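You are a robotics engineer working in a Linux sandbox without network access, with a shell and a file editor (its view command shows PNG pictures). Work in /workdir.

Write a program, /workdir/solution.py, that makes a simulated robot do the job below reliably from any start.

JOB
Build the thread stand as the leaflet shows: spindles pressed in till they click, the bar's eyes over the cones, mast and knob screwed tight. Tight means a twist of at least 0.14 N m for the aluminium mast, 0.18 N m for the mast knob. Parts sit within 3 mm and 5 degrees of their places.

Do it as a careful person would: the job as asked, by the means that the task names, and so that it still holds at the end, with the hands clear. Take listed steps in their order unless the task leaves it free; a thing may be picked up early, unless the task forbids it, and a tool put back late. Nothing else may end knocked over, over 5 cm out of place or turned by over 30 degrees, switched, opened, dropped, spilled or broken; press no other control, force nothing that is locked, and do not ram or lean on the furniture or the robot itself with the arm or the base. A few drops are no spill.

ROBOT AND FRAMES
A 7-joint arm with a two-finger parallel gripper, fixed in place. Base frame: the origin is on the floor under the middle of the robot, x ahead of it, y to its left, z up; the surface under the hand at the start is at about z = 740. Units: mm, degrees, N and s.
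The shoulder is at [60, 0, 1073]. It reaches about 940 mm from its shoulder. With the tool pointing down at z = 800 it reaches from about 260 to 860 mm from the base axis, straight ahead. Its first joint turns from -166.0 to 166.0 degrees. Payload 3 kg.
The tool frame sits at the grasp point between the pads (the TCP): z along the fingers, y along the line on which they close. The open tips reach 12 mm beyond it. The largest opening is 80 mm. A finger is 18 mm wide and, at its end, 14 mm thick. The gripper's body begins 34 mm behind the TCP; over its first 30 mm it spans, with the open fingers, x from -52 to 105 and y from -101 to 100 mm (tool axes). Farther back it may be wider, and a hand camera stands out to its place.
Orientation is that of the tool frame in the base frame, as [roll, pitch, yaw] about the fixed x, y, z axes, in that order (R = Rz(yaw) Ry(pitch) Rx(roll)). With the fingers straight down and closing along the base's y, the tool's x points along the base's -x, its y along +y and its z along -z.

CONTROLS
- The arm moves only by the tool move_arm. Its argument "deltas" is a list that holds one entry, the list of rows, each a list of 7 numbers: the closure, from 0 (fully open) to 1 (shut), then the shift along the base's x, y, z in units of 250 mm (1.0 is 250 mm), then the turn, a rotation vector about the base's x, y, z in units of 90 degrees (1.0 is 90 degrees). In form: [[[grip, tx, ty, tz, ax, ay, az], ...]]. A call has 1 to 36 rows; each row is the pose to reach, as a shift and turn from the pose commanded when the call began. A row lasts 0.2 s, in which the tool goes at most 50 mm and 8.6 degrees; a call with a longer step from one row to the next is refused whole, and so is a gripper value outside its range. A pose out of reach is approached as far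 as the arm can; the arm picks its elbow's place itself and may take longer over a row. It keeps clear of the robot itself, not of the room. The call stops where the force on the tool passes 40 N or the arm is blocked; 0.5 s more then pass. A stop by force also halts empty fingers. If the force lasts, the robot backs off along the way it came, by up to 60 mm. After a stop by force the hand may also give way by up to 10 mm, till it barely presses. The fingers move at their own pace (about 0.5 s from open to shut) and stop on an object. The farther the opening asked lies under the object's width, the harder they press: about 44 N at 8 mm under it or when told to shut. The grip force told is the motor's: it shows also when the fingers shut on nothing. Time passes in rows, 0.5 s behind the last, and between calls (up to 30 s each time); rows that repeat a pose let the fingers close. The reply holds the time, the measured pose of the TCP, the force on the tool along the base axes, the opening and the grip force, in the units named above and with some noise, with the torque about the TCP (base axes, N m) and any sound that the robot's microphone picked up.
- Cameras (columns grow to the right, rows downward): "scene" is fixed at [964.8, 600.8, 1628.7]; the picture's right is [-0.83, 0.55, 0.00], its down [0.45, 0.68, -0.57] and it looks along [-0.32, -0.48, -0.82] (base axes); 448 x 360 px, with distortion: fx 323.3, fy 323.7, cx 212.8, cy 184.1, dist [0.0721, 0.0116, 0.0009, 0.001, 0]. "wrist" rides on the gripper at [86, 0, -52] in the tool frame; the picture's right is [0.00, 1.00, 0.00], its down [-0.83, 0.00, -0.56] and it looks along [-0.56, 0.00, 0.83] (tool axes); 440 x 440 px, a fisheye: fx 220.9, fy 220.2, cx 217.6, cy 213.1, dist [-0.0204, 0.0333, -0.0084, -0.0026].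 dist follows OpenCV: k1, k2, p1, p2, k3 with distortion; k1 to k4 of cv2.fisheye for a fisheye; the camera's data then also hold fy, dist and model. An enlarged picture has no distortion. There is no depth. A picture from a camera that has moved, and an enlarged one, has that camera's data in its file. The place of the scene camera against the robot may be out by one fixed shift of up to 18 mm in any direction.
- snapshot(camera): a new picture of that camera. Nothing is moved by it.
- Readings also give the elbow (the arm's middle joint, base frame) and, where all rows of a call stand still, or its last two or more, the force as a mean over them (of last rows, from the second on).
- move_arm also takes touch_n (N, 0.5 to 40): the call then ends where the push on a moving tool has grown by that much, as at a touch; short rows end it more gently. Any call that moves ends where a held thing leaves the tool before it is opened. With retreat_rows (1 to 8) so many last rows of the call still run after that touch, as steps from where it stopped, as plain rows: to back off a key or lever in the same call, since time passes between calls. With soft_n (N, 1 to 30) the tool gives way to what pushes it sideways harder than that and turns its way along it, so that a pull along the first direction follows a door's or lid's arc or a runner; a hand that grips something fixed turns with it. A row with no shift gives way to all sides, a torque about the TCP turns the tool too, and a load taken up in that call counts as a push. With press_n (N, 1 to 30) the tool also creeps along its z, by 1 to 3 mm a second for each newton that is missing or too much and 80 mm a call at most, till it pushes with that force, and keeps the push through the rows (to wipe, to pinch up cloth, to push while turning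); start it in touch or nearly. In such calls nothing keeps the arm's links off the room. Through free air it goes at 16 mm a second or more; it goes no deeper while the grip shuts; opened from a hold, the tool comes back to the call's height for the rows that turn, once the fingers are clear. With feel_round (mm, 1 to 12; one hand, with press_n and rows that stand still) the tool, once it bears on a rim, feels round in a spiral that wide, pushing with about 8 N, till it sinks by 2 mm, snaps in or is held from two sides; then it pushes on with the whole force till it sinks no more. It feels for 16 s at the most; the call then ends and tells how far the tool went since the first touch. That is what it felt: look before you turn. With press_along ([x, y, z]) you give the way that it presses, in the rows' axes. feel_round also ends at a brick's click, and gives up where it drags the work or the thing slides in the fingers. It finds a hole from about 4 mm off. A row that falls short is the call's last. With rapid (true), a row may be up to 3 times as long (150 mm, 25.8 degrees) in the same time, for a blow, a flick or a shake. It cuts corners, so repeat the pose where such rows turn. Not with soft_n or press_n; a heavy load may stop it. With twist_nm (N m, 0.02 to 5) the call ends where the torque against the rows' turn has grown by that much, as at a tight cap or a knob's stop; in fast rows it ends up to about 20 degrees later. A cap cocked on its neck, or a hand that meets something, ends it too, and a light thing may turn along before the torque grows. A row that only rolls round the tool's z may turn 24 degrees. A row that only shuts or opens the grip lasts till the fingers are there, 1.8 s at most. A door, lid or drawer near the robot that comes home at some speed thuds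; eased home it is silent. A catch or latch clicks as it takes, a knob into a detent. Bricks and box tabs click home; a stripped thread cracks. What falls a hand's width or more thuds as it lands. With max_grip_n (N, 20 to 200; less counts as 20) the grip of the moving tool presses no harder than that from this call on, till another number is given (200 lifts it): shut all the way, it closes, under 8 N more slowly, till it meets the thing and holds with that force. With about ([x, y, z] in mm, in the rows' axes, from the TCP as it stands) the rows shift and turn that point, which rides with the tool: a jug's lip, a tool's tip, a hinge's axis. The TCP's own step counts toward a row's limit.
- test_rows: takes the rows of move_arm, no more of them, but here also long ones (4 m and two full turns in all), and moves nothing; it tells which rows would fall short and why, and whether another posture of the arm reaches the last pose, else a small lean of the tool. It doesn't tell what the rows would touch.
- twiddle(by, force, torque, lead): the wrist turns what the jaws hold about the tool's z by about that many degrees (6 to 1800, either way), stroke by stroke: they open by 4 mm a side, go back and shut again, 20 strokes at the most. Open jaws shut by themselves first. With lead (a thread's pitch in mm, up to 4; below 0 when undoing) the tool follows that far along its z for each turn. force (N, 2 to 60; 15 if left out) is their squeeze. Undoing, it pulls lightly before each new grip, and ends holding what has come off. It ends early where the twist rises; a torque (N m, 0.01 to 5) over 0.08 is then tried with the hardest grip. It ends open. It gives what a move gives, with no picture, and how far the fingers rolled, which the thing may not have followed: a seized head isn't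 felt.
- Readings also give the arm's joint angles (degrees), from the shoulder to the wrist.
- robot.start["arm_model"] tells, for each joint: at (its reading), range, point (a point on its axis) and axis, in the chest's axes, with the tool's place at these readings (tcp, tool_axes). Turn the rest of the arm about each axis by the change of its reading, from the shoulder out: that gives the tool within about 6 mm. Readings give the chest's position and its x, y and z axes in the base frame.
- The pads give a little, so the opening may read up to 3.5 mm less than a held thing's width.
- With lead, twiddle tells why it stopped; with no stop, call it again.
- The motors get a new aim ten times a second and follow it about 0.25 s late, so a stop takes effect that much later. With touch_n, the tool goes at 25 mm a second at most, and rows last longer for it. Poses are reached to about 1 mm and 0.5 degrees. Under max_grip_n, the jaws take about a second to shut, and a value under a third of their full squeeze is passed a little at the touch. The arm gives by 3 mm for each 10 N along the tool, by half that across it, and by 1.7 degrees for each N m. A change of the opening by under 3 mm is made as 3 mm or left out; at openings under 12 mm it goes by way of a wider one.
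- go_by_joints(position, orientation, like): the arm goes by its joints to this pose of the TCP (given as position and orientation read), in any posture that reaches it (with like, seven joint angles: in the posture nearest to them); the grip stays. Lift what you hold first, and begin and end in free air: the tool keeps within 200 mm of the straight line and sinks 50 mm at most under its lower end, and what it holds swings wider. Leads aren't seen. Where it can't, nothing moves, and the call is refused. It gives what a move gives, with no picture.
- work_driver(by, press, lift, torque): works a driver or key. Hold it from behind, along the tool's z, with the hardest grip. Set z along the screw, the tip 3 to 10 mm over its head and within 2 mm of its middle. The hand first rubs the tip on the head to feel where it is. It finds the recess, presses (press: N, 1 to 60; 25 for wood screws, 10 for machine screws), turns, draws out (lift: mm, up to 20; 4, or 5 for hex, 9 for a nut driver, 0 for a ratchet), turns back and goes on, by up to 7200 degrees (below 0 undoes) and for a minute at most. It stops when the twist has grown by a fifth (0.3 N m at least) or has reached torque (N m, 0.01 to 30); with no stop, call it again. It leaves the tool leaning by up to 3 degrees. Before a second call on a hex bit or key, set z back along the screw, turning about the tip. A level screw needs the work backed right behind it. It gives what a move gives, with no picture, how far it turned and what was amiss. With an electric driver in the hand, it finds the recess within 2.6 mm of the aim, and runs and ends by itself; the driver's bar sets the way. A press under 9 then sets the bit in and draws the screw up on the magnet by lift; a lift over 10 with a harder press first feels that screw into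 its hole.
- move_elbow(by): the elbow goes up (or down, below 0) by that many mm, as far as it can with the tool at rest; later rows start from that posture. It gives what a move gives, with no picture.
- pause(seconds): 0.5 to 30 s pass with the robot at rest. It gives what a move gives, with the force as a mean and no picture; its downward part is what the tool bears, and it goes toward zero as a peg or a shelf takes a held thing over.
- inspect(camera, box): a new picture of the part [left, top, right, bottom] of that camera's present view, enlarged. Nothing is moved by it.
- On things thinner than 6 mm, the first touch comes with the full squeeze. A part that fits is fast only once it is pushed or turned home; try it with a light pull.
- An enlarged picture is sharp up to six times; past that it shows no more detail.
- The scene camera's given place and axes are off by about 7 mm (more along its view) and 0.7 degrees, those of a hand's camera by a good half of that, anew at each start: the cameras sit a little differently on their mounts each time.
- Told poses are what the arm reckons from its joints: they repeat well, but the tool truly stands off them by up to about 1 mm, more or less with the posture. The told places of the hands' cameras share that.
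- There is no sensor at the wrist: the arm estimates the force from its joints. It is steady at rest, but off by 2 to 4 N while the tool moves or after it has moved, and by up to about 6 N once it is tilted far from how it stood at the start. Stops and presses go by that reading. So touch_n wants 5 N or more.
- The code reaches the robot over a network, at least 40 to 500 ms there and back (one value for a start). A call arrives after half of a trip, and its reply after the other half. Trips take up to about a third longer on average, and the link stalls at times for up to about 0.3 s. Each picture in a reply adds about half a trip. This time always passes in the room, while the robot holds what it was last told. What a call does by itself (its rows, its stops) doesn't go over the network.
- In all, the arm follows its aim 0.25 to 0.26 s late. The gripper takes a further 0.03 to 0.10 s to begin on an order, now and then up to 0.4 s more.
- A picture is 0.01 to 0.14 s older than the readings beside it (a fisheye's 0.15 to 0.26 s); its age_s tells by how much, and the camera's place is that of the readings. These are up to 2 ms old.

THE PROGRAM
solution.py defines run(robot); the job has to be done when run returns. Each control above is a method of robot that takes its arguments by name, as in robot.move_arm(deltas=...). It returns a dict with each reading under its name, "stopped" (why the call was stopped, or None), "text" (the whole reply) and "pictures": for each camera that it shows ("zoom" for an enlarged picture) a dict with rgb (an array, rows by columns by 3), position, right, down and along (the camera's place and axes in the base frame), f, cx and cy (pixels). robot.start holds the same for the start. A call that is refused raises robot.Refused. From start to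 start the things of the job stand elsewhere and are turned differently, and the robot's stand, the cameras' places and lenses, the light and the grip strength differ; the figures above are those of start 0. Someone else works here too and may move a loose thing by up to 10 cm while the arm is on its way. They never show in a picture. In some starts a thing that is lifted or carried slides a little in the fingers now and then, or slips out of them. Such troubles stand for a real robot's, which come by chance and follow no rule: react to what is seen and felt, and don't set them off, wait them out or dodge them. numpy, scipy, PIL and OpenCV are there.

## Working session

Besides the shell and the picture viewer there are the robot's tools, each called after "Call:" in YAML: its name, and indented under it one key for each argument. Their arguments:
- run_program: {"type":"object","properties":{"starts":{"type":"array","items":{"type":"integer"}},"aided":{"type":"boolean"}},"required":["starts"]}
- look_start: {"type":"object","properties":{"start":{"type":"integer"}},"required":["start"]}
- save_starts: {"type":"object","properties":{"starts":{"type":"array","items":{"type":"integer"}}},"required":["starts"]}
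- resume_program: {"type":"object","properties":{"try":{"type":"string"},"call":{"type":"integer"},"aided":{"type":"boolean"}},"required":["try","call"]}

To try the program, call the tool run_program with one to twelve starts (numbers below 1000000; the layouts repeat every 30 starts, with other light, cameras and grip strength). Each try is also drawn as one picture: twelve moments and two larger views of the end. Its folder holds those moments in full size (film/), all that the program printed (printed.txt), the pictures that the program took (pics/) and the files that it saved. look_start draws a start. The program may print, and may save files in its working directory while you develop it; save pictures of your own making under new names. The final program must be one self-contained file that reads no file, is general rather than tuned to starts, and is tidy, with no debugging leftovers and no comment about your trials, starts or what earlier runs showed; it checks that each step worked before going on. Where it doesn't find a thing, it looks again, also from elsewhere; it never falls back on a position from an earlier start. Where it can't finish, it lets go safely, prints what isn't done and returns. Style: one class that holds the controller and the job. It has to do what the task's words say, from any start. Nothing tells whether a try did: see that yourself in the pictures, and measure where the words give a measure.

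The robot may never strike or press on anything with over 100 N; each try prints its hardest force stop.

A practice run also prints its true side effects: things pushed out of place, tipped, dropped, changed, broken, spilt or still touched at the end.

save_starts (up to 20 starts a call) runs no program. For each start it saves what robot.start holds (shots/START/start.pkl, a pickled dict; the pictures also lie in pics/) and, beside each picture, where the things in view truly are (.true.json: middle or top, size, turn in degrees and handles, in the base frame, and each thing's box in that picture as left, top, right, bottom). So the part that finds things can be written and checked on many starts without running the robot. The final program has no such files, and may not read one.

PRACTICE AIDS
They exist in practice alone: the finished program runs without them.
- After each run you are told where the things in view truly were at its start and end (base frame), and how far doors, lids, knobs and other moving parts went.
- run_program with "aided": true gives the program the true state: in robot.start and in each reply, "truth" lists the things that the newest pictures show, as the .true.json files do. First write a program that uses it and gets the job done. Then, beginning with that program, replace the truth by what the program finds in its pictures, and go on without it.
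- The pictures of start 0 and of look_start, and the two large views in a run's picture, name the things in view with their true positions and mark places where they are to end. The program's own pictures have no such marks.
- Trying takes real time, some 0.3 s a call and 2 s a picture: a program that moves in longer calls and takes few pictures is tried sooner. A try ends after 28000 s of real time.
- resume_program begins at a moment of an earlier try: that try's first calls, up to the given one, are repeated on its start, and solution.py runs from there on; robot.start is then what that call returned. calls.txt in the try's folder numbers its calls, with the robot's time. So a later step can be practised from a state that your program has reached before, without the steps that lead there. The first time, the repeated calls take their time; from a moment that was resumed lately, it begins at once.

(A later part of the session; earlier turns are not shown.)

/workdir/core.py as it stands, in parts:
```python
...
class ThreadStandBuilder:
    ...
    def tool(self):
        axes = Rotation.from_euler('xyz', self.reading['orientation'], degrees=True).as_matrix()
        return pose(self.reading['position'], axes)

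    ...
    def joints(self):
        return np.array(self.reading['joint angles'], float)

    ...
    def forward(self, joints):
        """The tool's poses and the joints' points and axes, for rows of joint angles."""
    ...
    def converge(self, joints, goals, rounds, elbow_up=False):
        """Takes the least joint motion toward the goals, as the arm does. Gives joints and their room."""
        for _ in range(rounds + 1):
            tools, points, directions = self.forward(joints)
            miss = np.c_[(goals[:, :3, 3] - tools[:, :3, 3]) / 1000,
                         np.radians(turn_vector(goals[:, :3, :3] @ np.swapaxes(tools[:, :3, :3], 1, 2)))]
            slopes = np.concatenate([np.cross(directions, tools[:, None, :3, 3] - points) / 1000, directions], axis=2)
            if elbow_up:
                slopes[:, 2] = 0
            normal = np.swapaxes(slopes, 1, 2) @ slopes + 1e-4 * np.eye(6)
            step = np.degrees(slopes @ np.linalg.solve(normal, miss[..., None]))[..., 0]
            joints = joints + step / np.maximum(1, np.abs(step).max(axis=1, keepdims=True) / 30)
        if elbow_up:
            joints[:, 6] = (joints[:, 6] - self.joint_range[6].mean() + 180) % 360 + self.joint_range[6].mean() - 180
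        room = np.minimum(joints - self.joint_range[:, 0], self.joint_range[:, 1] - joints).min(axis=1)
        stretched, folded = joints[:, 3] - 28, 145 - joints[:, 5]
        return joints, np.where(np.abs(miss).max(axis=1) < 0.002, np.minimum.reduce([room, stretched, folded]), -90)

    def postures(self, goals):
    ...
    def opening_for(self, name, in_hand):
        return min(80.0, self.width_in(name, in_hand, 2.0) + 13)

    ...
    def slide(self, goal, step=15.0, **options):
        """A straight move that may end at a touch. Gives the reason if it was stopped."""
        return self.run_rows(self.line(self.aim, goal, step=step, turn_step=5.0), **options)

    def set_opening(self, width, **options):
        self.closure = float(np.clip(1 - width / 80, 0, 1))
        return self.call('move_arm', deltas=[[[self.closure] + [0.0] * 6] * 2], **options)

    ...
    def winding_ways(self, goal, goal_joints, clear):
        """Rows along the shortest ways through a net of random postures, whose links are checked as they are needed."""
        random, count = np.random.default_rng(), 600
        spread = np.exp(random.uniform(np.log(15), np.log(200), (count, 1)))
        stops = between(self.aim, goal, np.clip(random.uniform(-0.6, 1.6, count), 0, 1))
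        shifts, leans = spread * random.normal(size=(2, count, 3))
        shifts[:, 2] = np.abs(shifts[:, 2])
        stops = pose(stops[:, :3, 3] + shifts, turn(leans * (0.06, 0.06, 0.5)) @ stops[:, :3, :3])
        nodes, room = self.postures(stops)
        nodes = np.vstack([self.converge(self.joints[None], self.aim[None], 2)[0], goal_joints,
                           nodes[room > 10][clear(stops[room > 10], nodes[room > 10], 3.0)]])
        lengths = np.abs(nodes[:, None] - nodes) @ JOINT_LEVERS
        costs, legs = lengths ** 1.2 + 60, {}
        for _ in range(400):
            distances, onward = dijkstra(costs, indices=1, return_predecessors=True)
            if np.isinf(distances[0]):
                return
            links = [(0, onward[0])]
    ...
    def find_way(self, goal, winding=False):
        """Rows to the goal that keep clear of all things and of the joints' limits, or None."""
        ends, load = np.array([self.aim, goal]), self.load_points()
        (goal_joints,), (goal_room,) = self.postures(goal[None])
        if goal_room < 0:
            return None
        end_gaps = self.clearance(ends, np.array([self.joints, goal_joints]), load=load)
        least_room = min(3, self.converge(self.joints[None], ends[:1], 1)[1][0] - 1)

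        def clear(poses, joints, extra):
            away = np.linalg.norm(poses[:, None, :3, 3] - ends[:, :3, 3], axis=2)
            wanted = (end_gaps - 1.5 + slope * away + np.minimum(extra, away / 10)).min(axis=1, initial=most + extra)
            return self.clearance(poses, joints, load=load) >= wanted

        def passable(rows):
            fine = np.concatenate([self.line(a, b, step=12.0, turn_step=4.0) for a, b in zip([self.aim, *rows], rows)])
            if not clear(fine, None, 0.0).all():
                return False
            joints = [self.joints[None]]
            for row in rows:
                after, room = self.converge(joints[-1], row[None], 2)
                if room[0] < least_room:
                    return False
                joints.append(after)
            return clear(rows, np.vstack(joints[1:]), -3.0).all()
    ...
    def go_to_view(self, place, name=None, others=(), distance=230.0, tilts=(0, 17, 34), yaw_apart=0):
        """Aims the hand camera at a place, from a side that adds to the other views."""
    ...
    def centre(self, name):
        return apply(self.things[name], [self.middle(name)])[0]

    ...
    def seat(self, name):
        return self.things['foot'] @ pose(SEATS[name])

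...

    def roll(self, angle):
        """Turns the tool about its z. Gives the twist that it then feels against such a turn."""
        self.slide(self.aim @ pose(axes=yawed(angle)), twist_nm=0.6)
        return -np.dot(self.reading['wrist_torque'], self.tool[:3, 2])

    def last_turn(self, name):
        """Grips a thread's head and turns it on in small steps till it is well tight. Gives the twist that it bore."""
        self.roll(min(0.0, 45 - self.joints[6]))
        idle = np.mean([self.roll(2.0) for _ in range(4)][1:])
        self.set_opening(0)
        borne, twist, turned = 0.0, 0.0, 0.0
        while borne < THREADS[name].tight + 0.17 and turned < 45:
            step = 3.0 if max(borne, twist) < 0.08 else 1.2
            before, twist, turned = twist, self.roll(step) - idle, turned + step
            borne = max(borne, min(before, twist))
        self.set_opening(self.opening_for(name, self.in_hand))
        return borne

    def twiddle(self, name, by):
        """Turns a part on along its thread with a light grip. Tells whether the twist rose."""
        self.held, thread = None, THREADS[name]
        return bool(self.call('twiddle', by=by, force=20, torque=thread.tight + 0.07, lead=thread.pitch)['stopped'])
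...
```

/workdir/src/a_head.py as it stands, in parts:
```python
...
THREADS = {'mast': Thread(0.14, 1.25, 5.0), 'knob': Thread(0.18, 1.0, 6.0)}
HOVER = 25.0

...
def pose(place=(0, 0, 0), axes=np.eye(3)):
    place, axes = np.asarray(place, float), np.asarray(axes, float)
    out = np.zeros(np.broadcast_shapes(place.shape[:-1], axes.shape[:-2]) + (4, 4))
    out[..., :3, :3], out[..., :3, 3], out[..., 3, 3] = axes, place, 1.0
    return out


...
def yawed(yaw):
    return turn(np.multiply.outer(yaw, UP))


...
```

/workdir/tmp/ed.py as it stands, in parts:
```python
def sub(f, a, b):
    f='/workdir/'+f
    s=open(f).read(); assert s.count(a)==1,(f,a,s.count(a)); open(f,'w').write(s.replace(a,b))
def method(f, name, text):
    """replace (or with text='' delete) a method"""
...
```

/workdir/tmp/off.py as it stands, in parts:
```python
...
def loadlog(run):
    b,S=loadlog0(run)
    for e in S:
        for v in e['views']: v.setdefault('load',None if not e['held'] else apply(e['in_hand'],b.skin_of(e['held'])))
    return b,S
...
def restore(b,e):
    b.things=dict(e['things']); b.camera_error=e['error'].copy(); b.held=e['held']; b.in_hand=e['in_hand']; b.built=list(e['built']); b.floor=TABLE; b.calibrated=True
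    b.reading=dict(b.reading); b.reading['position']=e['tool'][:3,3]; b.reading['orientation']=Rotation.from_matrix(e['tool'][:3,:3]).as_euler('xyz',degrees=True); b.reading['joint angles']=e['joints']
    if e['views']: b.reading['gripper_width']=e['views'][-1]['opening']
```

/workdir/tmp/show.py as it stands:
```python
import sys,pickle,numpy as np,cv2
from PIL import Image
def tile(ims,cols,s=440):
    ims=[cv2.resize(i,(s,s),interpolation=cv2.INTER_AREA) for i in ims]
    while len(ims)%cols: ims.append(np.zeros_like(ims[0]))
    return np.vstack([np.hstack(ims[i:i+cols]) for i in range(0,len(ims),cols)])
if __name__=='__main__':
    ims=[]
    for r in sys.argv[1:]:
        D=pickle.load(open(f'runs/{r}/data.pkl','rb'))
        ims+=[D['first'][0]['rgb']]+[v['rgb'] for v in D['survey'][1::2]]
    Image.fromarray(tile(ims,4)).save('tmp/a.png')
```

```bash
cd /workdir && cat src/e_find.py src/f_plan.py
```

```text
    # ------------------------------------------------------------------ finding things

    def centre(self, name):
        return apply(self.things[name], [self.middle(name)])[0]

    def picture_of(self, name):
        return self.close_up(self.centre(name), 1.15 * np.ptp(self.bounds(kind_of(name)), axis=0).max() + 35)

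    def overview(self, bearing, radius=640.0):
        """A wide picture, looking straight down."""
        axes = tool_axes(bearing, 34.0)
        self.travel(pose(yawed(bearing) @ (radius, 0, TABLE + 450) - axes @ CAMERA_AT, axes))
        return self.close_up(yawed(bearing) @ (radius + 60, 0, TABLE), 640)

    def find(self, name, views):
        """Looks for a thing in these views: first at its last place, then everywhere."""
        if name in self.things:
            last = self.things[name]
            where = self.climb(name, last[None], views, self.slack(name))[0]
            if self.score(name, where[None], views, 2.0)[0] > FOUND + 0.1:
                self.things[name] = last if near(where, last, 2, 1) else where
                return True
        where, score = self.search(name, views)
        if score > FOUND:
            self.things[name] = where
        return score > FOUND

    def find_work(self):
        """Finds the leaflet and the foot, beginning where the scene camera is aimed."""
        scene = self.lenses['scene']
        aim = scene['eye'] + scene['axes'][2] * (TABLE - scene['eye'][2]) / scene['axes'][2, 2]
        for aside in (0, 30, -30, 60, -60):
            views = [self.overview(bearing_of(aim) + aside), self.snapshot()]
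            self.find('leaflet', views)
            if self.find('foot', views):
                self.things.pop('leaflet', None)
                return views[1]
        raise Setback('the foot is not found')

    def find_boards(self, views):
        """Finds the two boards. The rack is the one, and lies the way round, that shows its parts."""
        if 'rack' in self.things and self.score('rack', self.things['rack'][None], views, 3.0)[0] > FOUND:
            return
        self.things.pop('rack', None)
        boards = [self.things.pop(name) for name in [n for n in ('tray', 'other tray') if self.find(n, views)]]
        ways = [(i, board @ pose(axes=yawed(flip))) for i, board in enumerate(boards) for flip in (0.0, 180.0)]
        scores = [sum(self.score(name, (rack @ pose(place))[None], views, 4.0)[0] for name, place in ON_RACK.items())
                  for _, rack in ways]
        if max(scores, default=0) > FOUND:
            index, self.things['rack'] = ways[np.argmax(scores)]
            self.things.update({name: self.things['rack'] @ pose(place) for name, place in ON_RACK.items()
                                if name not in (*self.built, self.held)})
            del boards[index]
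        self.things.update(zip(('tray', 'other tray'), boards))

    def find_parts(self):
        """Finds the boards and the loose parts in the overviews. Tells whether none is missing."""
        self.find_boards(self.overviews)
        return all([name in self.things and kind_of(name) in ('spindle', 'mast') or self.find(name, self.overviews)
                    for name in SEATS if name not in (*self.built, self.held)])

    def survey(self):
        """Looks down on the work from several sides and finds all that is not yet built."""
        views = [] if 'foot' in self.things else [self.find_work()]
        bearing = bearing_of(self.centre('foot'))
        for stations in (((23, 640), (0, 640), (-23, 640)), ((-40, 560), (-12, 740), (12, 740), (40, 560), (0, 520))):
            views += [self.overview(bearing + aside, radius) for aside, radius in stations]
            self.overviews = [view for view in views if not view['model']]
            if all([self.find('leaflet', views), self.find('foot', self.overviews), self.find_parts()]):
                break
        if 'leaflet' not in self.things or 'mast' not in self.things and not self.calibrated:
            raise Setback('the tall things are not found')
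        self.floor = TABLE
        self.first_overviews = self.first_overviews or self.overviews
        self.move_built()

    def calibrate(self):
        """Looks at the foot from all round, which gives both its place and how the hand camera is mounted."""
        def seen_in(view):
            where = self.climb('foot', self.things['foot'][None], [view], 1.5 * self.slack('foot'), blur=5.0, tries=200)
            return self.fit('foot', where[0], [view], self.slack('foot'))
        views, seen_at = [], []
        for _ in range(5):
            self.go_to_view(self.centre('foot'), 'foot', views, tilts=(-15, 0, 34), yaw_apart=80)
            views.append(self.close_up(self.centre('foot'), 210))
            seen_at.append(seen_in(views[-1]))
            if self.score('foot', seen_at[-1][None], views[-1:])[0] < FOUND:
                raise Setback('the foot does not show where it was')
        where = self.fit('foot', on_table(seen_at[-1]), views, FLAT_SLACK, seen_at=seen_at)
        seen_at = [where] * len(views) + [self.climb('foot', where[None], [view], FLAT_SLACK)[0] for view in self.overviews]
        where = self.fit('foot', where, views + self.overviews, FLAT_SLACK, seen_at=seen_at)
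        if min(self.score('foot', where[None], [view])[0] for view in views) < FOUND:
            self.camera_error = np.zeros(6)
            raise Setback('the views of the foot do not agree')
        self.things['foot'], self.calibrated = where, True
        self.things['leaflet'] = self.climb('leaflet', on_table(self.things['leaflet'])[None], self.overviews, FLAT_SLACK)[0]
        for name in ('rack', 'tray', 'other tray'):
            self.things.pop(name, None)
        self.find_parts()

    def move_built(self):
        self.things.update({name: self.seat(name) for name in self.built})

    def lookalikes(self, name, views):
        """Poses that the first looks at a part may confuse with its last one, the likeliest first.

        It may be nearer or farther. A long one that lies may be shifted along itself, and be turned over. The bar on
        the mast may point any way.
        """
        last, centre, size = self.things[name], self.centre(name), np.ptp(self.bounds(kind_of(name)), axis=0)
        if name not in SEATS or len(views) > 2:
            return np.array([last])
        along, ray = last[:3, size.argmax()], unit(centre - views[0]['eye'])
        up, turns, slides = unit(UP - along[2] * along), [np.eye(3)], [0]
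        if name == 'bar' and centre[2] > TABLE + SEATS[name][2]:
            turns = yawed(np.arange(-90, 90, 5.0))
        elif size.max() > 60 and abs(along[2]) < 0.5:
            slides = np.arange(-40, 41, 4)
            level = np.c_[along, np.cross(up, along), up] @ last[:3, :3].T
            turns += [level, turn(90 * along) @ level] if name == 'bar' else [turn(180 * up)]
        depths = np.arange(-15, 16, 3) if len(views) > 1 else [0]
        poses = np.array([pose(centre + depth * ray + slide * along, turned) @ shifted(last, -centre)
                          for turned, depth, slide in itertools.product(turns, depths, slides)])
        return poses[np.argsort(-self.score(name, poses, views, 2.0))]

    def refine(self, name, views):
        """Fits a thing's pose to close views. Tells whether each of them shows it there.

        Where the views leave a doubt, the thing is taken to stand upright.
        """
        last, slack = self.things[name], self.slack(name)
        ends = self.climb(name, np.array([last, last, *self.lookalikes(name, views)[:3]]), views, slack, blur=2.5)[:1]
        if name == 'knob':
            leans = np.vstack([ring(0, 0, 0, lean, count)[:, :3] for lean, count in ((0, 1), (15, 6), (30, 10), (90, 10), (180, 1))])
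            starts = pose(apply(ends[0], [self.middle(name)]), turn(leans)) @ pose(-self.middle(name))
            ends = self.climb(name, starts, views, slack / 2, blur=1.5, tries=30)[:4]
        fits = [self.fit(name, where, views, slack) for where in ends]
        for where in (*fits, last):
            if angle_between(where[:3, 2], UP) < 12:
                where = self.nudged(name, where, np.r_[0, 0, 0, swing(where[:3, 2], UP)])
                fits.append(self.fit(name, where, views, slack * (1, 1, 1, 0, 0, 1)))
        scores = np.array([[self.score(name, where[None], [view])[0] for view in views] for where in fits])
        tilts = angle_between(np.array(fits)[:, :3, 2], UP)
        best = np.argmax(scores.mean(axis=1) + 0.05 * (tilts < 0.01) + 0.05 * (tilts < 45))
        if scores[best].mean() < FOUND + 0.03 * (len(views) > 1) or scores[best].min() < 0.65 * FOUND:
            return False
        self.things[name] = fits[best]
        self.move_built()
        return True

    def measure(self, name):
        """Looks at a thing from two sides. Gives the views, or None if it is not at its last place."""
        views = []
        for _ in range(2):
            self.go_to_view(self.centre(name), name, views, 215 + self.middle(name)[2] * 0.8)
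            views.append(self.picture_of(name))
            if not self.refine(name, views):
                return None
        return views

    def guesses(self, name):
        """Where a thing may be: at its last place, where a new survey shows it, or in one of its own places."""
        yield self.things.get(name)
        for _ in range(2):
            if name != 'foot':
                self.things.pop(name, None)
            self.survey()
            yield self.things.get(name)
            if name in self.things and name in SEATS:
                self.ruled_out.append((name, self.centre(name)))
            if name in ON_RACK and 'rack' in self.things:
                yield self.things['rack'] @ pose(ON_RACK[name])
            if name in SEATS:
                yield self.seat(name)

    def locate(self, name):
        """Measures a thing, and searches for it if it has been moved. Gives the views."""
        self.ruled_out = []
        for guess in self.guesses(name):
            if guess is not None:
                self.things[name] = guess
                views = self.measure(name)
                if views:
                    return views
        if name != 'foot':
            self.things.pop(name, None)
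        raise Setback(f'the {name} is not found')

    # ------------------------------------------------------------------ choosing grips

    def seat(self, name):
        return self.things['foot'] @ pose(SEATS[name])

    def world_at(self, name):
        """The things as they will stand when a part's turn has come."""
        earlier = itertools.takewhile(lambda other: other != name, SEATS)
        return {**self.things, **{other: self.seat(other) for other in earlier}}

    def best_tool(self, name, where, in_hand, rise, things):
        """The best tool pose for holding a part at a pose, to be reached straight down from `rise` mm higher.

        Gives its merit and the pose, or None.
        """
        yaws = np.arange(0, 360, 5.0 if kind_of(name) in TURNED else 180.0)
        tools = where @ pose(axes=yawed(yaws)) @ np.linalg.inv(in_hand)
        tools = tools[tools[:, 2, 2] < 0.05]
        opening, merit = self.opening_for(name, in_hand), np.zeros(len(tools))
        if name in things:
            things = {**things, name: where}
        for height in (0, 6, *np.linspace(0, rise, 2 + int(rise / 30))[1:]):
            if not len(tools):
                return None
            raised = shifted(tools, UP * height)
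            joints, room = self.postures(raised) if height in (0, rise) else (None, np.full(len(tools), 20))
            gap = self.clearance(raised, joints, opening, things=things, cap=10.0)
            merit = merit + (gap + np.minimum(room, 20) / 4) * (1 if height in (0, 6) else 1 / (1 + int(rise / 30)))
            if height == 0:
                merit -= np.abs(joints[:, 6] - self.joints[6]) / 120
            good = (gap > (1.2 if height == 0 else 2.5)) & (room > 5)
            tools, merit = tools[good], merit[good]
        return (merit.max(), tools[merit.argmax()]) if len(tools) else None

    @staticmethod
    def holds(name):
        """The ways to have a part in the hand, the straight ones first, as (merit, its pose in the tool frame)."""
        points, rolls = HANDLING[kind_of(name)].points, BAR_ROLLS if name == 'bar' else (0,)
        for roll, tilt, (rank, (x, z)), side in itertools.product(rolls, GRIP_TILTS, enumerate(points), (1.0, -1.0)):
            if (tilt or side > 0) and (tilt < 40 if name == 'bar' else tilt > 40 or not x):
                tool = pose((0, 0, 4), turn([float(roll), 0, 0])) @ pose((-side * x, 0, z - 4), tool_axes(0.0, side * tilt))
                yield -2 * rank - tilt / 6 - 6 * (tilt > 0) - abs(roll), np.linalg.inv(tool)

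    def grips(self, name, where, things, holds=None):
        """The ways to pick a part up, as (merit, tool pose, the part in the hand)."""
        for merit, in_hand in self.holds(name) if holds is None else holds:
            if abs(angle_between(in_hand[:3, 2], -UP) - angle_between(where[:3, 2], UP)) < 70:
                best = self.best_tool(name, where, in_hand, 2 * HOVER, things)
                if best:
                    yield best[0] + merit, best[1], in_hand

    def seat_tool(self, name, in_hand, things):
        """The best tool pose for taking a part down to its seat, with its merit."""
        handling = HANDLING[kind_of(name)]
        rise = handling.entry - handling.low + HOVER
        return self.best_tool(name, shifted(self.seat(name), UP * handling.low), in_hand, rise, things)

    def direct_grip(self, name, where, things):
        """The best grip that serves both to pick a part up and to seat it, or None."""
        options = []
        for merit, tool, in_hand in self.grips(name, where, things):
            at_seat = self.seat_tool(name, in_hand, things)
            if at_seat:
                options.append((merit + at_seat[0], tool, in_hand))
                if len(options) >= 8 or options[-1][0] > 72:
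                    break
        return max(options, key=lambda option: option[0], default=None)

    @staticmethod
    def room_at(places, things):
        """The distance from places to the nearest of these (name, pose) things, up to 130 mm."""
        gaps = [distance_to(kind_of(name), apply(np.linalg.inv(where), places)) for name, where in things]
        return np.min(gaps, axis=0, initial=130.0)

    def free_poses(self, name):
        """Poses at which a part could be put down, clear of all else: upright and near ones first."""
        kind, things = kind_of(name), self.world_at(name)
        grid = np.array(list(itertools.product(np.arange(-800, 800, 25.0), repeat=2)))
        places = np.c_[grid, np.full(len(grid), TABLE)][np.abs(np.hypot(*grid.T) - 630) < 150]
        places = places[self.colour_share(self.overviews, places, list(COLOURS).index('mat'), 35.0) > 0.8]
        if 'tray' in things:
            places = np.vstack([places, apply(things['tray'], [(x, y, BOARD) for x in (-50, 0, 50) for y in (-35, 0, 35)])])
        others = [item for item in (*things.items(), *self.things.items()) if item[0] not in (name, 'tray')]
        room = self.room_at(places + 10 * UP, others)
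        merit = room - 0.15 * np.linalg.norm(places - self.centre(name), axis=1)
        chosen = []
        for i in np.argsort(-merit):
            if len(chosen) < 8 and room[i] > 65 and all(np.linalg.norm(places[i] - other) > 60 for other in chosen):
                chosen.append(places[i])
        for tilt, height in RESTS[kind][kind in ('spindle', 'mast'):1 + (kind in TURNED)]:
            cradles = apply(things['rack'], [CRADLE]) if kind == 'knob' and tilt and 'rack' in things else ()
            for place in (*cradles, *chosen):
                for yaw in (0,) if kind in TURNED and tilt == 0 else (180, 135, 225, 90, 270, 45, 315, 0):
                    axes = yawed(bearing_of(place) + yaw) @ turn([0.0, tilt, 0])
                    yield pose(place + height * UP - axes @ self.middle(name), axes)

    def parkings(self, name, in_hands):
        """Free poses for a part, each with the first of these grips that gets it there and the tool's pose."""
        for where in self.free_poses(name):
            bests = ((index, self.best_tool(name, where, in_hand, 2 * HOVER, self.around()))
                     for index, in_hand in enumerate(in_hands))
            yield from itertools.islice(((where, index, best[1]) for index, best in bests if best), 1)

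    def best_grips(self, name, where):
        """The best way to pick a part up for each of its tilts in the hand."""
        grips = sorted(self.grips(name, where, self.things), key=lambda grip: -grip[0])
        tilts = [tuple(np.round(in_hand[:3, 2], 2)) for _, _, in_hand in grips]
        return [grip for index, grip in enumerate(grips) if tilts[:index].count(tilts[index]) < 2]

    def parking(self, name, in_hands):
        """Where to put a part so that it can be seated from there, or else after one more move.

        Gives the index of the grip and the tool's pose, or None.
        """
        things = self.world_at(name)
        seating = [hold for hold in self.holds(name) if self.seat_tool(name, hold[1], things)]
        reached = []
        for where, *parking in self.parkings(name, in_hands):
            if any(self.grips(name, where, things, seating)):
                return parking
            reached.append((where, parking))
        for where, parking in reached[:4]:
            onward = self.parkings(name, [in_hand for _, _, in_hand in self.best_grips(name, where)])
            if any(any(self.grips(name, then, things, seating)) for then, _, _ in onward):
                return parking
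        return reached[0][1] if reached and self.held else None

    def shoves(self, name):
        """Strokes of the shut fingers that push a part toward more room, the best first, as first and last tool pose."""
        centre, body = self.centre(name), apply(self.things[name], self.skin_of(name))
        others = {other: where for other, where in self.things.items() if other != name}
        tip = body[:, 2].min() + (0.7 if name == 'bar' else 0.3) * np.ptp(body[:, 2])
        axes = tool_axes(*np.array(list(itertools.product(np.arange(0, 360, 15.0), (0.0, 24, 45)))).T)
        tips = pose(-12 * axes[:, :, 2] + 9 * np.abs(axes[:, 2, :1]) * UP, axes)
        on_edge = name == 'bar' and self.things[name][2, 2] < 0.7

        def merit(way):
            ahead = centre + np.outer((45, 90, 180), way)
            room = self.room_at(ahead + 25 * UP, others.items()) - np.maximum(np.abs(np.hypot(*ahead.T[:2]) - 620) - 120, 0)
            return room.mean() + 300 * on_edge * abs(way @ self.things[name][:3, 2])
        for way in sorted(ring(0, 0, 0, 1, 24)[:, :3], key=merit, reverse=True):
            gaps = [self.room_at(body + far * way, others.items()).min() for far in (0, 10, 25, 45)]
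            lane = body[np.abs((body - centre) @ np.cross(UP, way)) < 12]
            touch = np.r_[centre[:2], tip] + way * ((lane - centre) @ way).min()
            ends = np.array([shifted(tips, touch + far * way) for far in (-24, 5 if on_edge else 30)])
            spare = np.full(len(tips), 99.0 if min(gaps) > min(gaps[0], 0) - 2 else -1.0)
            for (tools, things), height in itertools.product(zip(ends, (self.things, others)), (0, 15, 2 * HOVER)):
                good = spare > 0
                if good.any():
                    raised = shifted(tools[good], height * UP)
                    joints, room = self.postures(raised)
                    gap = self.clearance(raised, joints, 0.0, things=things) - (5 if height else 2)
                    spare[good] = np.minimum(spare[good], np.minimum(gap, room - 5))
            if spare.max() > 0:
                yield ends[:, spare.argmax()]
```

```bash
cd /workdir/tmp && cat ed.py off.py && sed -n 44,76p ../src/b_motion.py
```

```text
def sub(f, a, b):
    f='/workdir/'+f
    s=open(f).read(); assert s.count(a)==1,(f,a,s.count(a)); open(f,'w').write(s.replace(a,b))
def method(f, name, text):
    """replace (or with text='' delete) a method"""
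    import re
    f='/workdir/'+f
    s=open(f).read()
    m=re.search(r'(    @\w+\n)?    def %s\(.*?(?=\n\n    (?:@|def |# ---)|\n*\Z)'%name, s, re.S)
    assert m,(f,name)
    text=text.strip('\n')
    s=s[:m.start()]+text+s[m.end():] if text else s[:m.start()]+s[m.end()+2:]
    open(f,'w').write(s)
import pickle,sys,glob,numpy as np,cv2,time
sys.path.insert(0,'/workdir'); sys.path.insert(0,'/workdir/tmp')
from core import *
import core
from show import tile
from PIL import Image
np.set_printoptions(precision=2, suppress=True, linewidth=190)
NAMES={'oblong iron foot':'foot','red thread cone':'red cone','blue thread cone':'blue cone','thread guide bar':'bar','aluminium mast':'mast','mast knob':'knob','thread stand leaflet':'leaflet','mast board':'rack','cone board':'tray','wooden spindle':'spindle','cone holder':'holder'}
STARTS=[1,3,4,6,7,8,9,10,12,15,18,19]
def truths(tr):
    out={}
    for t in tr:
        n=NAMES.get(t['name'])
        if not n: continue
        c=np.array(t['centre'])
        if n in('spindle','holder'):
            if any(k.endswith(n) and np.linalg.norm(np.array(v['centre'])-c)<8 for k,v in out.items()): continue
            n=('second ' if 'first '+n in out else 'first ')+n
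        out[n]=t
    return out
def tpose(n,t):
    R=yawed(float(t['yaw'])); return pose(np.array(t['centre'])-R@[0,96.5 if n=='leaflet' else 0,t['size'][2]/2],R)
class R:
    pass
def load(s):
    D=pickle.load(open(glob.glob(f'/workdir/runs/01[01]_start{s}/data.pkl')[0],'rb'))
    r=R(); r.start=dict(D['start'],pictures={}); b=ThreadStandBuilder(r); b.lenses=D['lenses']
    D['T']=truths(D['truth'])
    return b,D
def draw(b,view,items,scale=2):
    im=cv2.resize(view['rgb'],None,fx=scale,fy=scale,interpolation=cv2.INTER_CUBIC); im=np.clip(im*(110/np.median(im)),0,255).astype(np.uint8)
    for n,P in items:
        pts,d,shown=(p[0] for p in b.outline(n,P[None],view)); px,_=b.project(view,pts); ok=b.open_pixels(view,n)[b.pixel_index(view,px)]&shown
        for i in np.flatnonzero(ok):
            c=tuple(int(round(v*16)) for v in (px[i]+.5)*scale-.5); cv2.circle(im,c,20 if i<len(d) else 28,(255,0,255) if i<len(d) else (0,255,255),-1,cv2.LINE_AA,4)
    return im
def loadlog(run):
    b,S=loadlog0(run)
    for e in S:
        for v in e['views']: v.setdefault('load',None if not e['held'] else apply(e['in_hand'],b.skin_of(e['held'])))
    return b,S
def loadlog0(run):
    D=pickle.load(open(glob.glob(f'/workdir/runs/{run}*/log.pkl')[0],'rb'))
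    r=R(); r.start=dict(D['start']); b=ThreadStandBuilder(r)
    return b,D['saved']
def restore(b,e):
    b.things=dict(e['things']); b.camera_error=e['error'].copy(); b.held=e['held']; b.in_hand=e['in_hand']; b.built=list(e['built']); b.floor=TABLE; b.calibrated=True
    b.reading=dict(b.reading); b.reading['position']=e['tool'][:3,3]; b.reading['orientation']=Rotation.from_matrix(e['tool'][:3,:3]).as_euler('xyz',degrees=True); b.reading['joint angles']=e['joints']
    if e['views']: b.reading['gripper_width']=e['views'][-1]['opening']
            self.things[self.held] = self.tool @ self.in_hand
        if control == 'twiddle':
            self.closure = float(np.clip(1 - self.opening / 80, 0, 1))
        if control == 'twiddle' or reply.get('stopped') or 'press_n' in arguments:
            self.aim = self.tool
        return reply

    @property
    def tool(self):
        axes = Rotation.from_euler('xyz', self.reading['orientation'], degrees=True).as_matrix()
        return pose(self.reading['position'], axes)

    @property
    def joints(self):
        return np.array(self.reading['joint angles'], float)

    @property
    def opening(self):
        return self.reading['gripper_width']

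    # ------------------------------------------------------------------ kinematics

    def forward(self, joints):
        """The tool's poses and the joints' points and axes, for rows of joint angles."""
        angles = np.radians(joints - self.joint_zero)
        axes, shift = np.tile(np.eye(3), (len(joints), 1, 1)), np.zeros((len(joints), 3))
        points, directions = np.empty((2, len(joints), 7, 3))
        for i, (point, (x, y, z)) in enumerate(zip(self.joint_points, self.joint_axes)):
            points[:, i], directions[:, i] = axes @ point + shift, axes @ (x, y, z)
            cross, angle = np.array([[0, -z, y], [z, 0, -x], [-y, x, 0]]), angles[:, i, None, None]
            axes = axes @ (np.eye(3) + np.sin(angle) * cross + (1 - np.cos(angle)) * (cross @ cross))
            shift = points[:, i] - axes @ point
        return pose(shift, axes) @ self.tool_zero, points, directions
```

```bash
cd /workdir && cat src/d_match.py
```

```text
    # ------------------------------------------------------------------ matching shapes to pictures

    def middle(self, name):
        return np.mean(self.bounds(kind_of(name)), axis=0)

    def slack(self, name):
        """How freely a thing's pose is fitted. Till the camera is calibrated, any thing's height is in doubt."""
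        return FREE_SLACK if name in SEATS else FLAT_SLACK + np.array([0, 0, 4 * (not self.calibrated), 0, 0, 0])

    def look_of(self, name, thin=1):
        """A thing's edges and colour spots; for a turned part, as seen from 60 angles off its axis."""
        kind = kind_of(name)
        if (name, thin) not in self.looks:
            if kind in TURNED:
                angles = np.radians(np.arange(1.5, 180, 3))
                eyes = self.middle(name) + 260 * np.c_[np.sin(angles), 0 * angles, np.cos(angles)]
                looks = [turned_look(kind, eye) for eye in eyes]
            else:
                looks = [flat_look(kind)]
            edges = np.array([edge[::thin] for edge, _ in looks])
            spots = np.array([[point for point, _ in spot] for _, spot in looks], float)
            points = np.concatenate([edges[..., :3], spots], axis=1)
            shown = np.ones(points.shape[:2], bool)
            if kind in TURNED:
                shown = ~self.hidden(points, eyes[:, None], [(kind, np.eye(4))], depth=0.4)
            colours = [list(COLOURS).index(colour or name.split()[0]) for _, colour in looks[0][1]]
            self.looks[name, thin] = points, edges[..., 3:], shown, np.array(colours)
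        return self.looks[name, thin]

    def outline(self, name, poses, view, thin=1):
        """For each pose: the edge points and spots in the base frame, the edges' directions, and what shows."""
        points, directions, shown, _ = self.look_of(name, thin)
        eye = apply(np.linalg.inv(poses), [view['eye']])[:, 0] - self.middle(name)
        side, facing = np.zeros(len(poses), int), True
        if name == 'bar':
            half = np.ptp(self.bounds(name), axis=0) / 2
            facing = (np.trunc(1.001 * (points - self.middle(name)) / half) * eye[:, None] > half).any(axis=-1)
        elif kind_of(name) in TURNED:
            side = np.minimum(angle_between(eye, UP) // 3, 59).astype(int)
            poses = poses @ pose(axes=yawed(bearing_of(eye)))
        return apply(poses, points[side]), directions[side] @ np.swapaxes(poses[:, :3, :3], 1, 2), shown[side] & facing

    def open_pixels(self, view, name=None):
        """Where the picture shows neither the hand nor, unless they are sought, its load or the leaflet."""
        in_hand = name is not None and name == self.held
        leaflet = None if in_hand or name == 'leaflet' else self.things.get('leaflet')
        key = 'open', in_hand, leaflet is not None and leaflet.tobytes()
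        if key not in view['maps']:
            mask = np.zeros(view['rgb'].shape[:2], np.uint8)
            mask[3:-3, 3:-3] = 1
            shapes = []
            if view['tool'] is not None:
                fingers = [skin([box], gap=30.0) + (0, view['opening'] / 2, 0) for box in FINGER_BOXES]
                palm = [skin([(-20, 20, y, y + 20, -55, -35.5)], gap=30.0) for y in range(-100, 100, 20)]
                load = [] if in_hand or view['load'] is None else [view['load']]
                shapes = [apply(view['tool'], shape) for shape in fingers + [f * (1, -1, 1) for f in fingers] + palm + load]
                if view['model']:
                    rows, columns = np.indices(mask.shape)
                    mask[np.hypot(columns - view['cx'], rows - view['cy']) > 1.12 * view['f']] = 0
            if leaflet is not None:
                shapes += [apply(leaflet, [(x + dx, p * LEAFLET_LEAN, p * LEAFLET_TOP) for dx in (0, 60) for p in (q, q + 0.25)])
                           for x in np.arange(-LEAFLET_HALF, LEAFLET_HALF, 60) for q in np.arange(0, 1, 0.25)]
            for shape in shapes:
                hull = cv2.convexHull(np.round(self.project(view, shape)[0]).astype(np.int32))
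                cv2.fillConvexPoly(mask, hull, 0)
            view['maps'][key] = cv2.erode(mask, np.ones((5, 5), np.uint8)).astype(bool)
        return view['maps'][key]

    def in_sight(self, view, name, points, at):
        """Which points of a thing, at these pixels, are hidden by neither the hand nor the leaflet."""
        seen = self.open_pixels(view, name)[at]
        if 'leaflet' in self.things:
            leaflet = self.things['leaflet']
            face = leaflet[:3, :3] @ (0, -LEAFLET_TOP, LEAFLET_LEAN)
            before = ((points - leaflet[:3, 3]) @ face) * ((view['eye'] - leaflet[:3, 3]) @ face) > 0
            seen = seen | before & self.open_pixels(view, 'leaflet')[at]
        return seen

    @staticmethod
    def shades(view):
        """The picture at a common brightness."""
        if 'shades' not in view['maps']:
            image = cv2.GaussianBlur(view['rgb'].astype(np.float32), (0, 0), 0.8)
            view['maps']['shades'] = image / (np.median(image) + 30)
        return view['maps']['shades']

    def colour_map(self, view):
        """How well each pixel agrees with each of the colours, from 0 to 1."""
        if 'colours' not in view['maps']:
            logs = np.log(cv2.GaussianBlur(view['rgb'].astype(np.float32), (0, 0), 0.7) + 8)
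            light = logs.mean(axis=2)
            light = light - np.median(light[self.open_pixels(view, 'leaflet')])
            values = np.dstack([logs[..., 0] - logs[..., 1], logs[..., 2] - logs[..., 1], light])
            maps = [np.minimum(values - limits[0::2], limits[1::2] - values) / (0.06, 0.1, 0.3)
                    for limits in np.array(list(COLOURS.values()))]
            view['maps']['colours'] = np.clip(np.min(maps, axis=3) + 0.7, 0, 1).astype(np.float32)
        return view['maps']['colours']

    def edge_map(self, view, blur):
        """Edges as complex numbers that point at twice the angle of their normals, spread by `blur` pixels."""
        blur = 2 ** (np.round(2 * np.log2(max(blur, 1.0))) / 2)
        if blur not in view['maps']:
            image = self.shades(view)
            across, down = (cv2.Sobel(image, cv2.CV_32F, *order) / 8 for order in ((1, 0), (0, 1)))
            field = np.dstack([(across ** 2 - down ** 2).sum(axis=2), 2 * (across * down).sum(axis=2)])
            field /= cv2.dilate(np.linalg.norm(field, axis=2), np.ones((5, 5), np.uint8))[..., None] + 0.02 ** 2
            field = cv2.GaussianBlur(field, (0, 0), blur) * np.hypot(1, blur / 1.1)
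            field = field[..., 0] + 1j * field[..., 1]
            view['maps'][blur] = field / np.maximum(1, np.abs(field))
        return view['maps'][blur]

    @staticmethod
    def pixel_index(view, pixels):
        limits = np.array(view['rgb'].shape[1::-1]) - 1
        columns, rows = np.moveaxis(np.clip(pixels + 0.5, 0, limits).astype(int), -1, 0)
        return rows, columns

    def evidence(self, name, poses, view, blur, thin=1, covered=None):
        """What a view says for a thing at each of these poses.

        Per edge point: how well it lies on an edge (within `blur` mm), the angle that it spans, its distance, whether
        the thing shows it and whether the view does. Then the sum of the spots' colour matches, and their number.
        """
        points, directions, shown = self.outline(name, poses, view, thin)
        count = directions.shape[1]
        pixels, distance = self.project(view, points)
        along = (self.project(view, points[:, :count] + directions)[0] - pixels[:, :count]) @ (1, 1j)
        length = np.abs(along) + 1e-9
        rows, columns = self.pixel_index(view, pixels)
        seen = shown & self.in_sight(view, name, points, (rows, columns))
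        if covered is not None:
            seen &= ~covered
        field = self.edge_map(view, blur * view['f'] / np.median(distance))[rows[:, :count], columns[:, :count]]
        spots = self.colour_map(view)[self.look_of(name, thin)[3], rows[:, count:], columns[:, count:]]
        return (-(field * np.conj(along / length) ** 2).real, length / view['f'], distance[:, :count], shown[:, :count],
                seen[:, :count], (spots * seen[:, count:]).sum(axis=1), seen[:, count:].sum(axis=1))

    def covers(self, name, poses, views):
        """For each view and pose, which of a thing's points lie behind other things."""
        return [self.hidden(self.outline(name, poses, view)[0], view['eye'], self.bodies(name, 'leaflet')) for view in views]

    def score(self, name, poses, views, blur=0.6, thin=1, covers=None):
        """How well a thing at each of these poses explains the views' edges and colours, from 0 to 1."""
        if covers is None:
            covers = self.covers(name, poses, views) if len(poses) == 1 and thin == 1 else [None] * len(views)
        sums = np.zeros((5, len(poses)))
        for view, covered in zip(views, covers):
            edges, span, distance, shown, seen, *spots = self.evidence(name, poses, view, blur, thin, covered)
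            length = span * distance
            sums += [(edges * length * seen).sum(axis=1), (length * seen).sum(axis=1), *spots,
                     (length * shown).sum(axis=1) / len(views)]
        least = sums[4] * (0.3 if len(views) == 1 else 0.9)
        off_colour = 0.85 * (1 - sums[2] / np.maximum(sums[3], 1))
        return np.maximum(sums[0], 0) / np.maximum(sums[1], least) * (1 - off_colour)

    def held_support(self, name, in_hands, looks, blur):
        """For a part at each pose in the hand: the support for its rings and for its flanks, and how much of each shows.

        Each look is a list of like views from different places; an edge counts as far as all of them show it.
        """
        flank = np.abs(self.look_of(name)[1][..., 2]).max(axis=0) > 0.5
        sums = 0
        for views in looks:
            evidence = [self.evidence(name, view['tool'] @ in_hands, view, blur) for view in views]
            _, span, distance, _, seen, _, _ = evidence[-1]
            span = span * seen * np.sqrt(distance / 100)
            edges = np.min([edges for edges, *_ in evidence], axis=0)
            sums = sums + np.array([(edges - 0.1) * span, span]) @ np.c_[~flank, flank]
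        return sums

    def nudged(self, name, poses, by, frame=None):
        """Poses shifted by by[:3] and turned by by[3:], about the thing's middle or in the given frame."""
        if frame is None:
            frame = pose(apply(poses, [self.middle(name)])[..., 0, :])
        shift, twist = (np.einsum('...ij,...j->...i', frame[..., :3, :3], part) for part in (by[..., :3], by[..., 3:]))
        if kind_of(name) in TURNED:
            twist = twist - poses[..., :3, 2] * np.sum(twist * poses[..., :3, 2], axis=-1, keepdims=True)
        return pose(frame[..., :3, 3] + shift, turn(twist)) @ shifted(poses, -frame[..., :3, 3])

    def climb(self, name, poses, views, slack, frame=None, blur=3.0, tries=50):
        """Improves each pose by random steps that shrink; slack gives their first size."""
        random = np.random.default_rng(0)
        covers = [np.repeat(covered, tries, axis=0) for covered in self.covers(name, poses, views)]
        for size in (1, 1, 0.7, 0.7, 0.5, 0.35, 0.25, 0.15):
            steps = random.normal(size=(len(poses), tries, 6)) * slack * size * random.uniform(0.2, 1, (len(poses), tries, 1))
            steps[:, 0] = 0
            trials = self.nudged(name, poses[:, None], steps, frame)
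            scores = self.score(name, trials.reshape(-1, 4, 4), views, blur * size, covers=covers).reshape(len(poses), tries)
            poses = trials[np.arange(len(poses)), scores.argmax(axis=1)]
        return poses[np.argsort(-scores.max(axis=1))]

    def edge_matches(self, name, where, view, reach):
        """Pairs a thing's edge points with the picture's nearest clear edges, up to `reach` mm away."""
        points, directions, shown = (part[0] for part in self.outline(name, where[None], view))
        points, shown = points[:len(directions)], shown[:len(directions)]
        pixels, distance = self.project(view, points)
        along = self.project(view, points + directions)[0] - pixels
        weight = np.linalg.norm(along, axis=1) * distance / view['f']
        keep = shown & (weight > 0.15) & self.in_sight(view, name, points, self.pixel_index(view, pixels))
        others = self.bodies(name, 'leaflet') + ([] if kind_of(name) in TURNED else [(kind_of(name), where)])
        keep[keep] = ~self.hidden(points[keep], self.true_camera(view)[0], others)
        if not keep.any():
            return None
        pixels, normals, scale = pixels[keep], unit(along[keep, ::-1] * (1, -1)), view['f'] / np.median(distance)
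        span = max(1.5, reach * scale)
        offsets = np.arange(-np.ceil(span) - 2, np.ceil(span) + 2.1, 0.5)
        profile = 0
        for aside in (-1.2, 0, 1.2):
            at = (pixels + aside * unit(along[keep]))[:, None] + offsets[:, None] * normals[:, None]
            profile = profile + cv2.remap(self.shades(view), at.astype(np.float32), None, cv2.INTER_LINEAR,
                                          borderMode=cv2.BORDER_REPLICATE) / 3
        slope, offsets = np.linalg.norm(profile[:, 2:] - profile[:, :-2], axis=2), offsets[2:-2]
        before, slope, after = slope[:, :-2], slope[:, 1:-1], slope[:, 2:]
        clear = slope / (slope + 0.04) * (slope >= before) * (slope > after) * (slope > 0.008)
        best = np.arange(len(pixels)), (clear * np.exp(-(offsets / span) ** 2)).argmax(axis=1)
        offset = offsets[best[1]] + 0.25 * (after - before)[best] / np.maximum((2 * slope - before - after)[best], 1e-6)
        return (apply(np.linalg.inv(where), points[keep]), pixels + np.clip(offset, -span - 2, span + 2)[:, None] * normals,
                normals / (0.5 + 0.1 * scale), clear[best] * weight[keep])

    def fit(self, name, where, views, slack, frame=None, reach=2.0, seen_at=None):
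        """Least-squares fit of a pose to the views' edges.

        Given the pose at which each view alone shows the thing, the camera's mounting is fitted too.
        """
        calibrate = seen_at is not None
        spread = np.r_[slack, [5.0] * 3 + [0.6] * 3 if calibrate else [0.0] * 6]
        free = np.flatnonzero(spread)
        known, x = np.r_[np.zeros(6), self.camera_error * (not calibrate)], np.zeros(len(free))
        if calibrate:
            x[-6:] = self.camera_error / spread[6:]

        def unpack(x):
            values = known.copy()
            values[free] += x * spread[free]
            return self.nudged(name, where, values[:6], frame), values[6:]

        def misses(x, matches):
            moved, error = unpack(x)
            return np.concatenate([np.sum((self.project(view, apply(moved, points), error)[0] - pixels) * normals, axis=1)
                                   for view, (points, pixels, normals, _) in matches])
        for part in (1, 1, 0.6, 0.4, 0.3):
            moved, self.camera_error = unpack(x)
            matches = [(view, self.edge_matches(name, seen, view, reach * part))
                       for view, seen in zip(views, seen_at or [moved] * len(views))]
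            matches = [match for match in matches if match[1] is not None]
            if not matches:
                break
            trust = np.concatenate([match[3] for _, match in matches])
            for tolerance in (30, 10, 3) if seen_at else (1.5 * reach * part,) * 3:
                miss = misses(x, matches)
                slopes = np.array([misses(x + step, matches) - miss for step in 0.001 * np.eye(len(x))]) / 0.001
                weighted = slopes * trust / (1 + (miss / tolerance) ** 2)
                x = x - np.linalg.solve(weighted @ slopes.T + np.eye(len(x)), weighted @ miss + x)
            seen_at = None
        moved, self.camera_error = unpack(x)
        return moved

    def search(self, name, views):
        """The pose within reach that best explains the views, and its score. Places that have changed come first."""
        kind, middle = kind_of(name), self.middle(name)
        loose, width = name in SEATS, np.ptp(self.bounds(kind), axis=0)[:2].min()
        step = {'leaflet': 16.0, 'tray': 12.0, 'foot': 8.0, 'cone': 8.0}.get(kind, 5.0)
        places = np.array(list(itertools.product(np.arange(-1000, 1000, step), repeat=2)))
        places = places[(np.hypot(*places.T) < 1000) & (np.hypot(*places.T) > 250)]
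        if 'foot' in self.things and name != 'foot':
            places = places[np.linalg.norm(places - self.things['foot'][:2, 3], axis=1) < (650 if loose else 480)]
        taken = [(self.centre(other), 0.8 * width) for other in self.around() if other != name and kind_of(other) == kind]
        for centre, radius in taken + [(centre, 30) for other, centre in self.ruled_out if other == name]:
            places = places[np.linalg.norm(places - centre[:2], axis=1) > radius]
        colour = np.bincount(self.look_of(name)[3]).argmax()

        def stands_out(centres):
            if kind in ('spindle', 'mast'):
                return self.novelty(views, centres)
            return 1 - 0.9 * self.colour_share(views, centres, colour, width) if kind == 'knob' else np.ones(len(centres))
        found = []
        for (tilt, height), support in itertools.product(RESTS[kind], (0, BOARD, 2 * BOARD) if loose else (0,)):
            round_ = kind in TURNED and tilt % 180 == 0
            yaws = np.arange(0, 180 if kind in ('bar', 'tray') else 360, 360 if round_ else 15 if kind in TURNED else 6.0)
            axes = yawed(yaws) @ turn([tilt, 0.0, 0])
            centres = np.c_[places, np.full(len(places), TABLE + support + height)]
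            share = self.colour_share(views, centres, colour, width / 4)
            weight = stands_out(centres) * (1 + self.novelty(views, centres))
            likely = np.argsort(-share * weight * (share > 0.4))[:min(np.sum(share > 0.4), 24000 // len(axes))]
            poses = pose(centres[likely, None] - axes @ middle, axes).reshape(-1, 4, 4)
            scores = np.concatenate([self.score(name, poses[i:i + 2000], views, 0.7 * step, thin=3)
                                     for i in range(0, len(poses), 2000)] + [[]]) * np.repeat(weight[likely], len(axes))
            best = np.argsort(-scores)[:200]
            found += [(scores[i], poses[i]) for i in best[self.has_room(name, poses[best])]]
        starts, marks = [], np.vstack([middle, np.diag([0, 0, 30] if kind in TURNED else [60, 0, 0])])
        for _, where in sorted(found, key=lambda item: -item[0]):
            if len(starts) < 10 and all(np.abs(apply(where - other, marks)).max() > 2 * step for other in starts):
                starts.append(where)
        if not starts:
            return None, 0.0
        ends = self.climb(name, np.array(starts), views, self.slack(name) * (1 if loose else step / 8), blur=0.6 * step)
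        centres = apply(ends, [middle])[:, 0]
        scores = self.score(name, ends, views, 2.0, covers=self.covers(name, ends, views))
        scores *= self.has_room(name, ends) * stands_out(centres)
        best = np.argmax(scores * (1 + self.novelty(views, centres)) + (scores > FOUND))
        return ends[best], scores[best]

    def has_room(self, name, poses):
        """Which poses do not have a part within another thing, save where it is made to fit."""
        room = np.full(len(poses), np.inf)
        if name in SEATS and name != 'bar':
            core = apply(poses, np.outer((0.4, 1, 1.6), self.middle(name)))
            for kind, where in self.bodies(name):
                if kind in ('rack', 'tray', 'foot', 'leaflet'):
                    room = np.minimum(room, np.median(distance_to(kind, apply(np.linalg.inv(where), core)), axis=1))
        return (room > 2.5) | (poses[:, 2, 2] > 0.9) & (name != 'knob')

    def novelty(self, views, places):
        """How far places look other than in the first overviews, from near 0 to 1."""
        def colours(view):
            at = self.pixel_index(view, self.project(view, places)[0])
            return np.where(self.open_pixels(view)[at][:, None], cv2.GaussianBlur(self.shades(view), (0, 0), 1.8)[at], np.nan)
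        before = np.array([colours(view) for view in self.first_overviews or views])
        change = np.array([np.fmin.reduce(np.linalg.norm(colours(view) - before, axis=2)) for view in views])
        return np.clip(np.nansum(change, axis=0) / (np.isfinite(change).sum(axis=0) + 0.1) / 0.2, 0.05, 1)

    def colour_share(self, views, places, colour, size):
        """The mean share of a colour within `size` mm of places, over the views that show them."""
        total, count = np.zeros((2, len(places)))
        for view in views:
            pixels, distance = self.project(view, places)
            at = self.pixel_index(view, pixels)
            seen = self.open_pixels(view)[at]
            if seen.any():
                blur = size * view['f'] / np.median(distance[seen])
                total += seen * cv2.GaussianBlur(self.colour_map(view)[colour], (0, 0), blur)[at]
                count += seen
        return total / np.maximum(count, 1) - 0.2 / (count + 1)
```

```bash
cd /workdir/tmp && cat > e40.py <<'E'
from ed import *
sub('src/b_motion.py','''        room = np.minimum(joints - self.joint_range[:, 0], self.joint_range[:, 1] - joints).min(axis=1)
        stretched, folded = joints[:, 3] - 28, 145 - joints[:, 5]
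        return joints, np.where(np.abs(miss).max(axis=1) < 0.002, np.minimum.reduce([room, stretched, folded]), -90)
''','''        return joints, np.where(np.abs(miss).max(axis=1) < 0.002, self.joint_room(joints), -90)

    def joint_room(self, joints):
        """The degrees left to a joint's limit, to a stretched elbow or to a folded wrist."""
        room = np.minimum(joints - self.joint_range[:, 0], self.joint_range[:, 1] - joints).min(axis=1)
        return np.minimum.reduce([room, joints[:, 3] - 28, 145 - joints[:, 5]])
''')
sub('src/b_motion.py','''        least_room = min(3, self.converge(self.joints[None], ends[:1], 1)[1][0] - 1)
''','''        least_room = min(3, self.joint_room(self.joints[None])[0] - 1)
''')
sub('src/b_motion.py','''            joints = [self.joints[None]]
            for row in rows:
                after, room = self.converge(joints[-1], row[None], 2)
''','''            joints = [self.bent_joints[None]]
            for row in rows:
                after, room = self.converge(joints[-1], row[None], 3)
''')
sub('src/b_motion.py','''        nodes = np.vstack([self.converge(self.joints[None], self.aim[None], 2)[0], goal_joints,''','''        nodes = np.vstack([self.converge(self.bent_joints[None], self.aim[None], 3)[0], goal_joints,''')
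sub('src/b_motion.py','''    @property
    def opening(self):''','''    @property
    def bent_joints(self):
        """The joints to plan from: a fully stretched elbow would not show which way it bends."""
        return np.where(np.arange(7) == 3, np.maximum(self.joints, 38), self.joints)

    @property
    def opening(self):''')
method('src/g_handle.py','roll','''
    def roll(self, angle):
        self.slide(self.aim @ pose(axes=yawed(angle)), twist_nm=0.6)
''')
method('src/g_handle.py','last_turn','''
    def last_turn(self, name):
        """Turns a thread's head on in short strokes till it has twice borne a firm twist. Gives the twist that it bears.

        The wrist's reading drifts while the arm moves, so the twist is read as what goes when the fingers open.
        """
        self.roll(min(0.0, 30 - self.joints[6]))
        twists = []
        while len(twists) < 12 and np.sum(np.greater(twists, FIRM_TWIST)) < 2:
            self.set_opening(0)
            self.roll(6.0)
            loaded = np.array(self.reading['wrist_torque'])
            self.set_opening(self.opening_for(name, self.in_hand))
            twists.append((self.reading['wrist_torque'] - loaded) @ self.tool[:3, 2])
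        return np.median(twists[-3:])
''')
sub('src/a_head.py','''HOVER = 25.0''','''FIRM_TWIST = 0.31
HOVER = 25.0''')
E
cp ../core.py core_old.py; python3 e40.py && cd .. && ./build.sh exp/job.py && cd tmp && cat > w1.py <<'E'
from off import *
import core_old
for mod in (core_old, core):
    b,S=loadlog('031_start4')
    b.__class__=mod.ThreadStandBuilder
    e=[e for e in S if e['n']<=287][-1]; restore(b,e)
    b.held=None; b.things['knob']=b.seat('knob')
    for q in ([42,64,4,26,-4,91,17],[42,63.5,4,27,-4,90.5,17],[42,64.5,4,25,-4,91.5,17]):
        q=np.array(q,float)
        T=b.forward(q[None])[0][0]
        T=pose(T[:3,3]+(0.5,0.5,0.7),T[:3,:3])
        b.reading['position']=T[:3,3]; b.reading['orientation']=Rotation.from_matrix(T[:3,:3]).as_euler('xyz',degrees=True); b.reading['joint angles']=q; b.reading['gripper_width']=44
        b.aim=b.tool
        b.follow=lambda rows: print('ok',len(rows),rows[0,:3,3],rows[-1,:3,3])
        t=time.time()
        try: b.go_to_view(b.centre('bar'),'bar',[],218)
        except Exception as x: print(x)
        print(mod.__name__,T[:3,3],time.time()-t)
E
python3 w1.py
```

```text
no place to look from
core_old [ 637.38  538.41 1012.8 ] 8.555368661880493
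ok 10 [ 626.45  529.83 1048.25] [ 605.5   519.95 1069.18]
core_old [ 637.14  538.88 1012.25] 0.14899826049804688
no place to look from
core_old [ 637.59  537.92 1013.34] 8.361311435699463
ok 2 [ 621.44  529.18 1040.99] [ 605.5   519.95 1069.18]
core [ 637.38  538.41 1012.8 ] 0.04992270469665527
ok 2 [ 621.32  529.41 1040.72] [ 605.5   519.95 1069.18]
core [ 637.14  538.88 1012.25] 0.04887652397155762
ok 2 [ 621.54  528.93 1041.26] [ 605.5   519.95 1069.18]
core [ 637.59  537.92 1013.34] 0.048047542572021484
```

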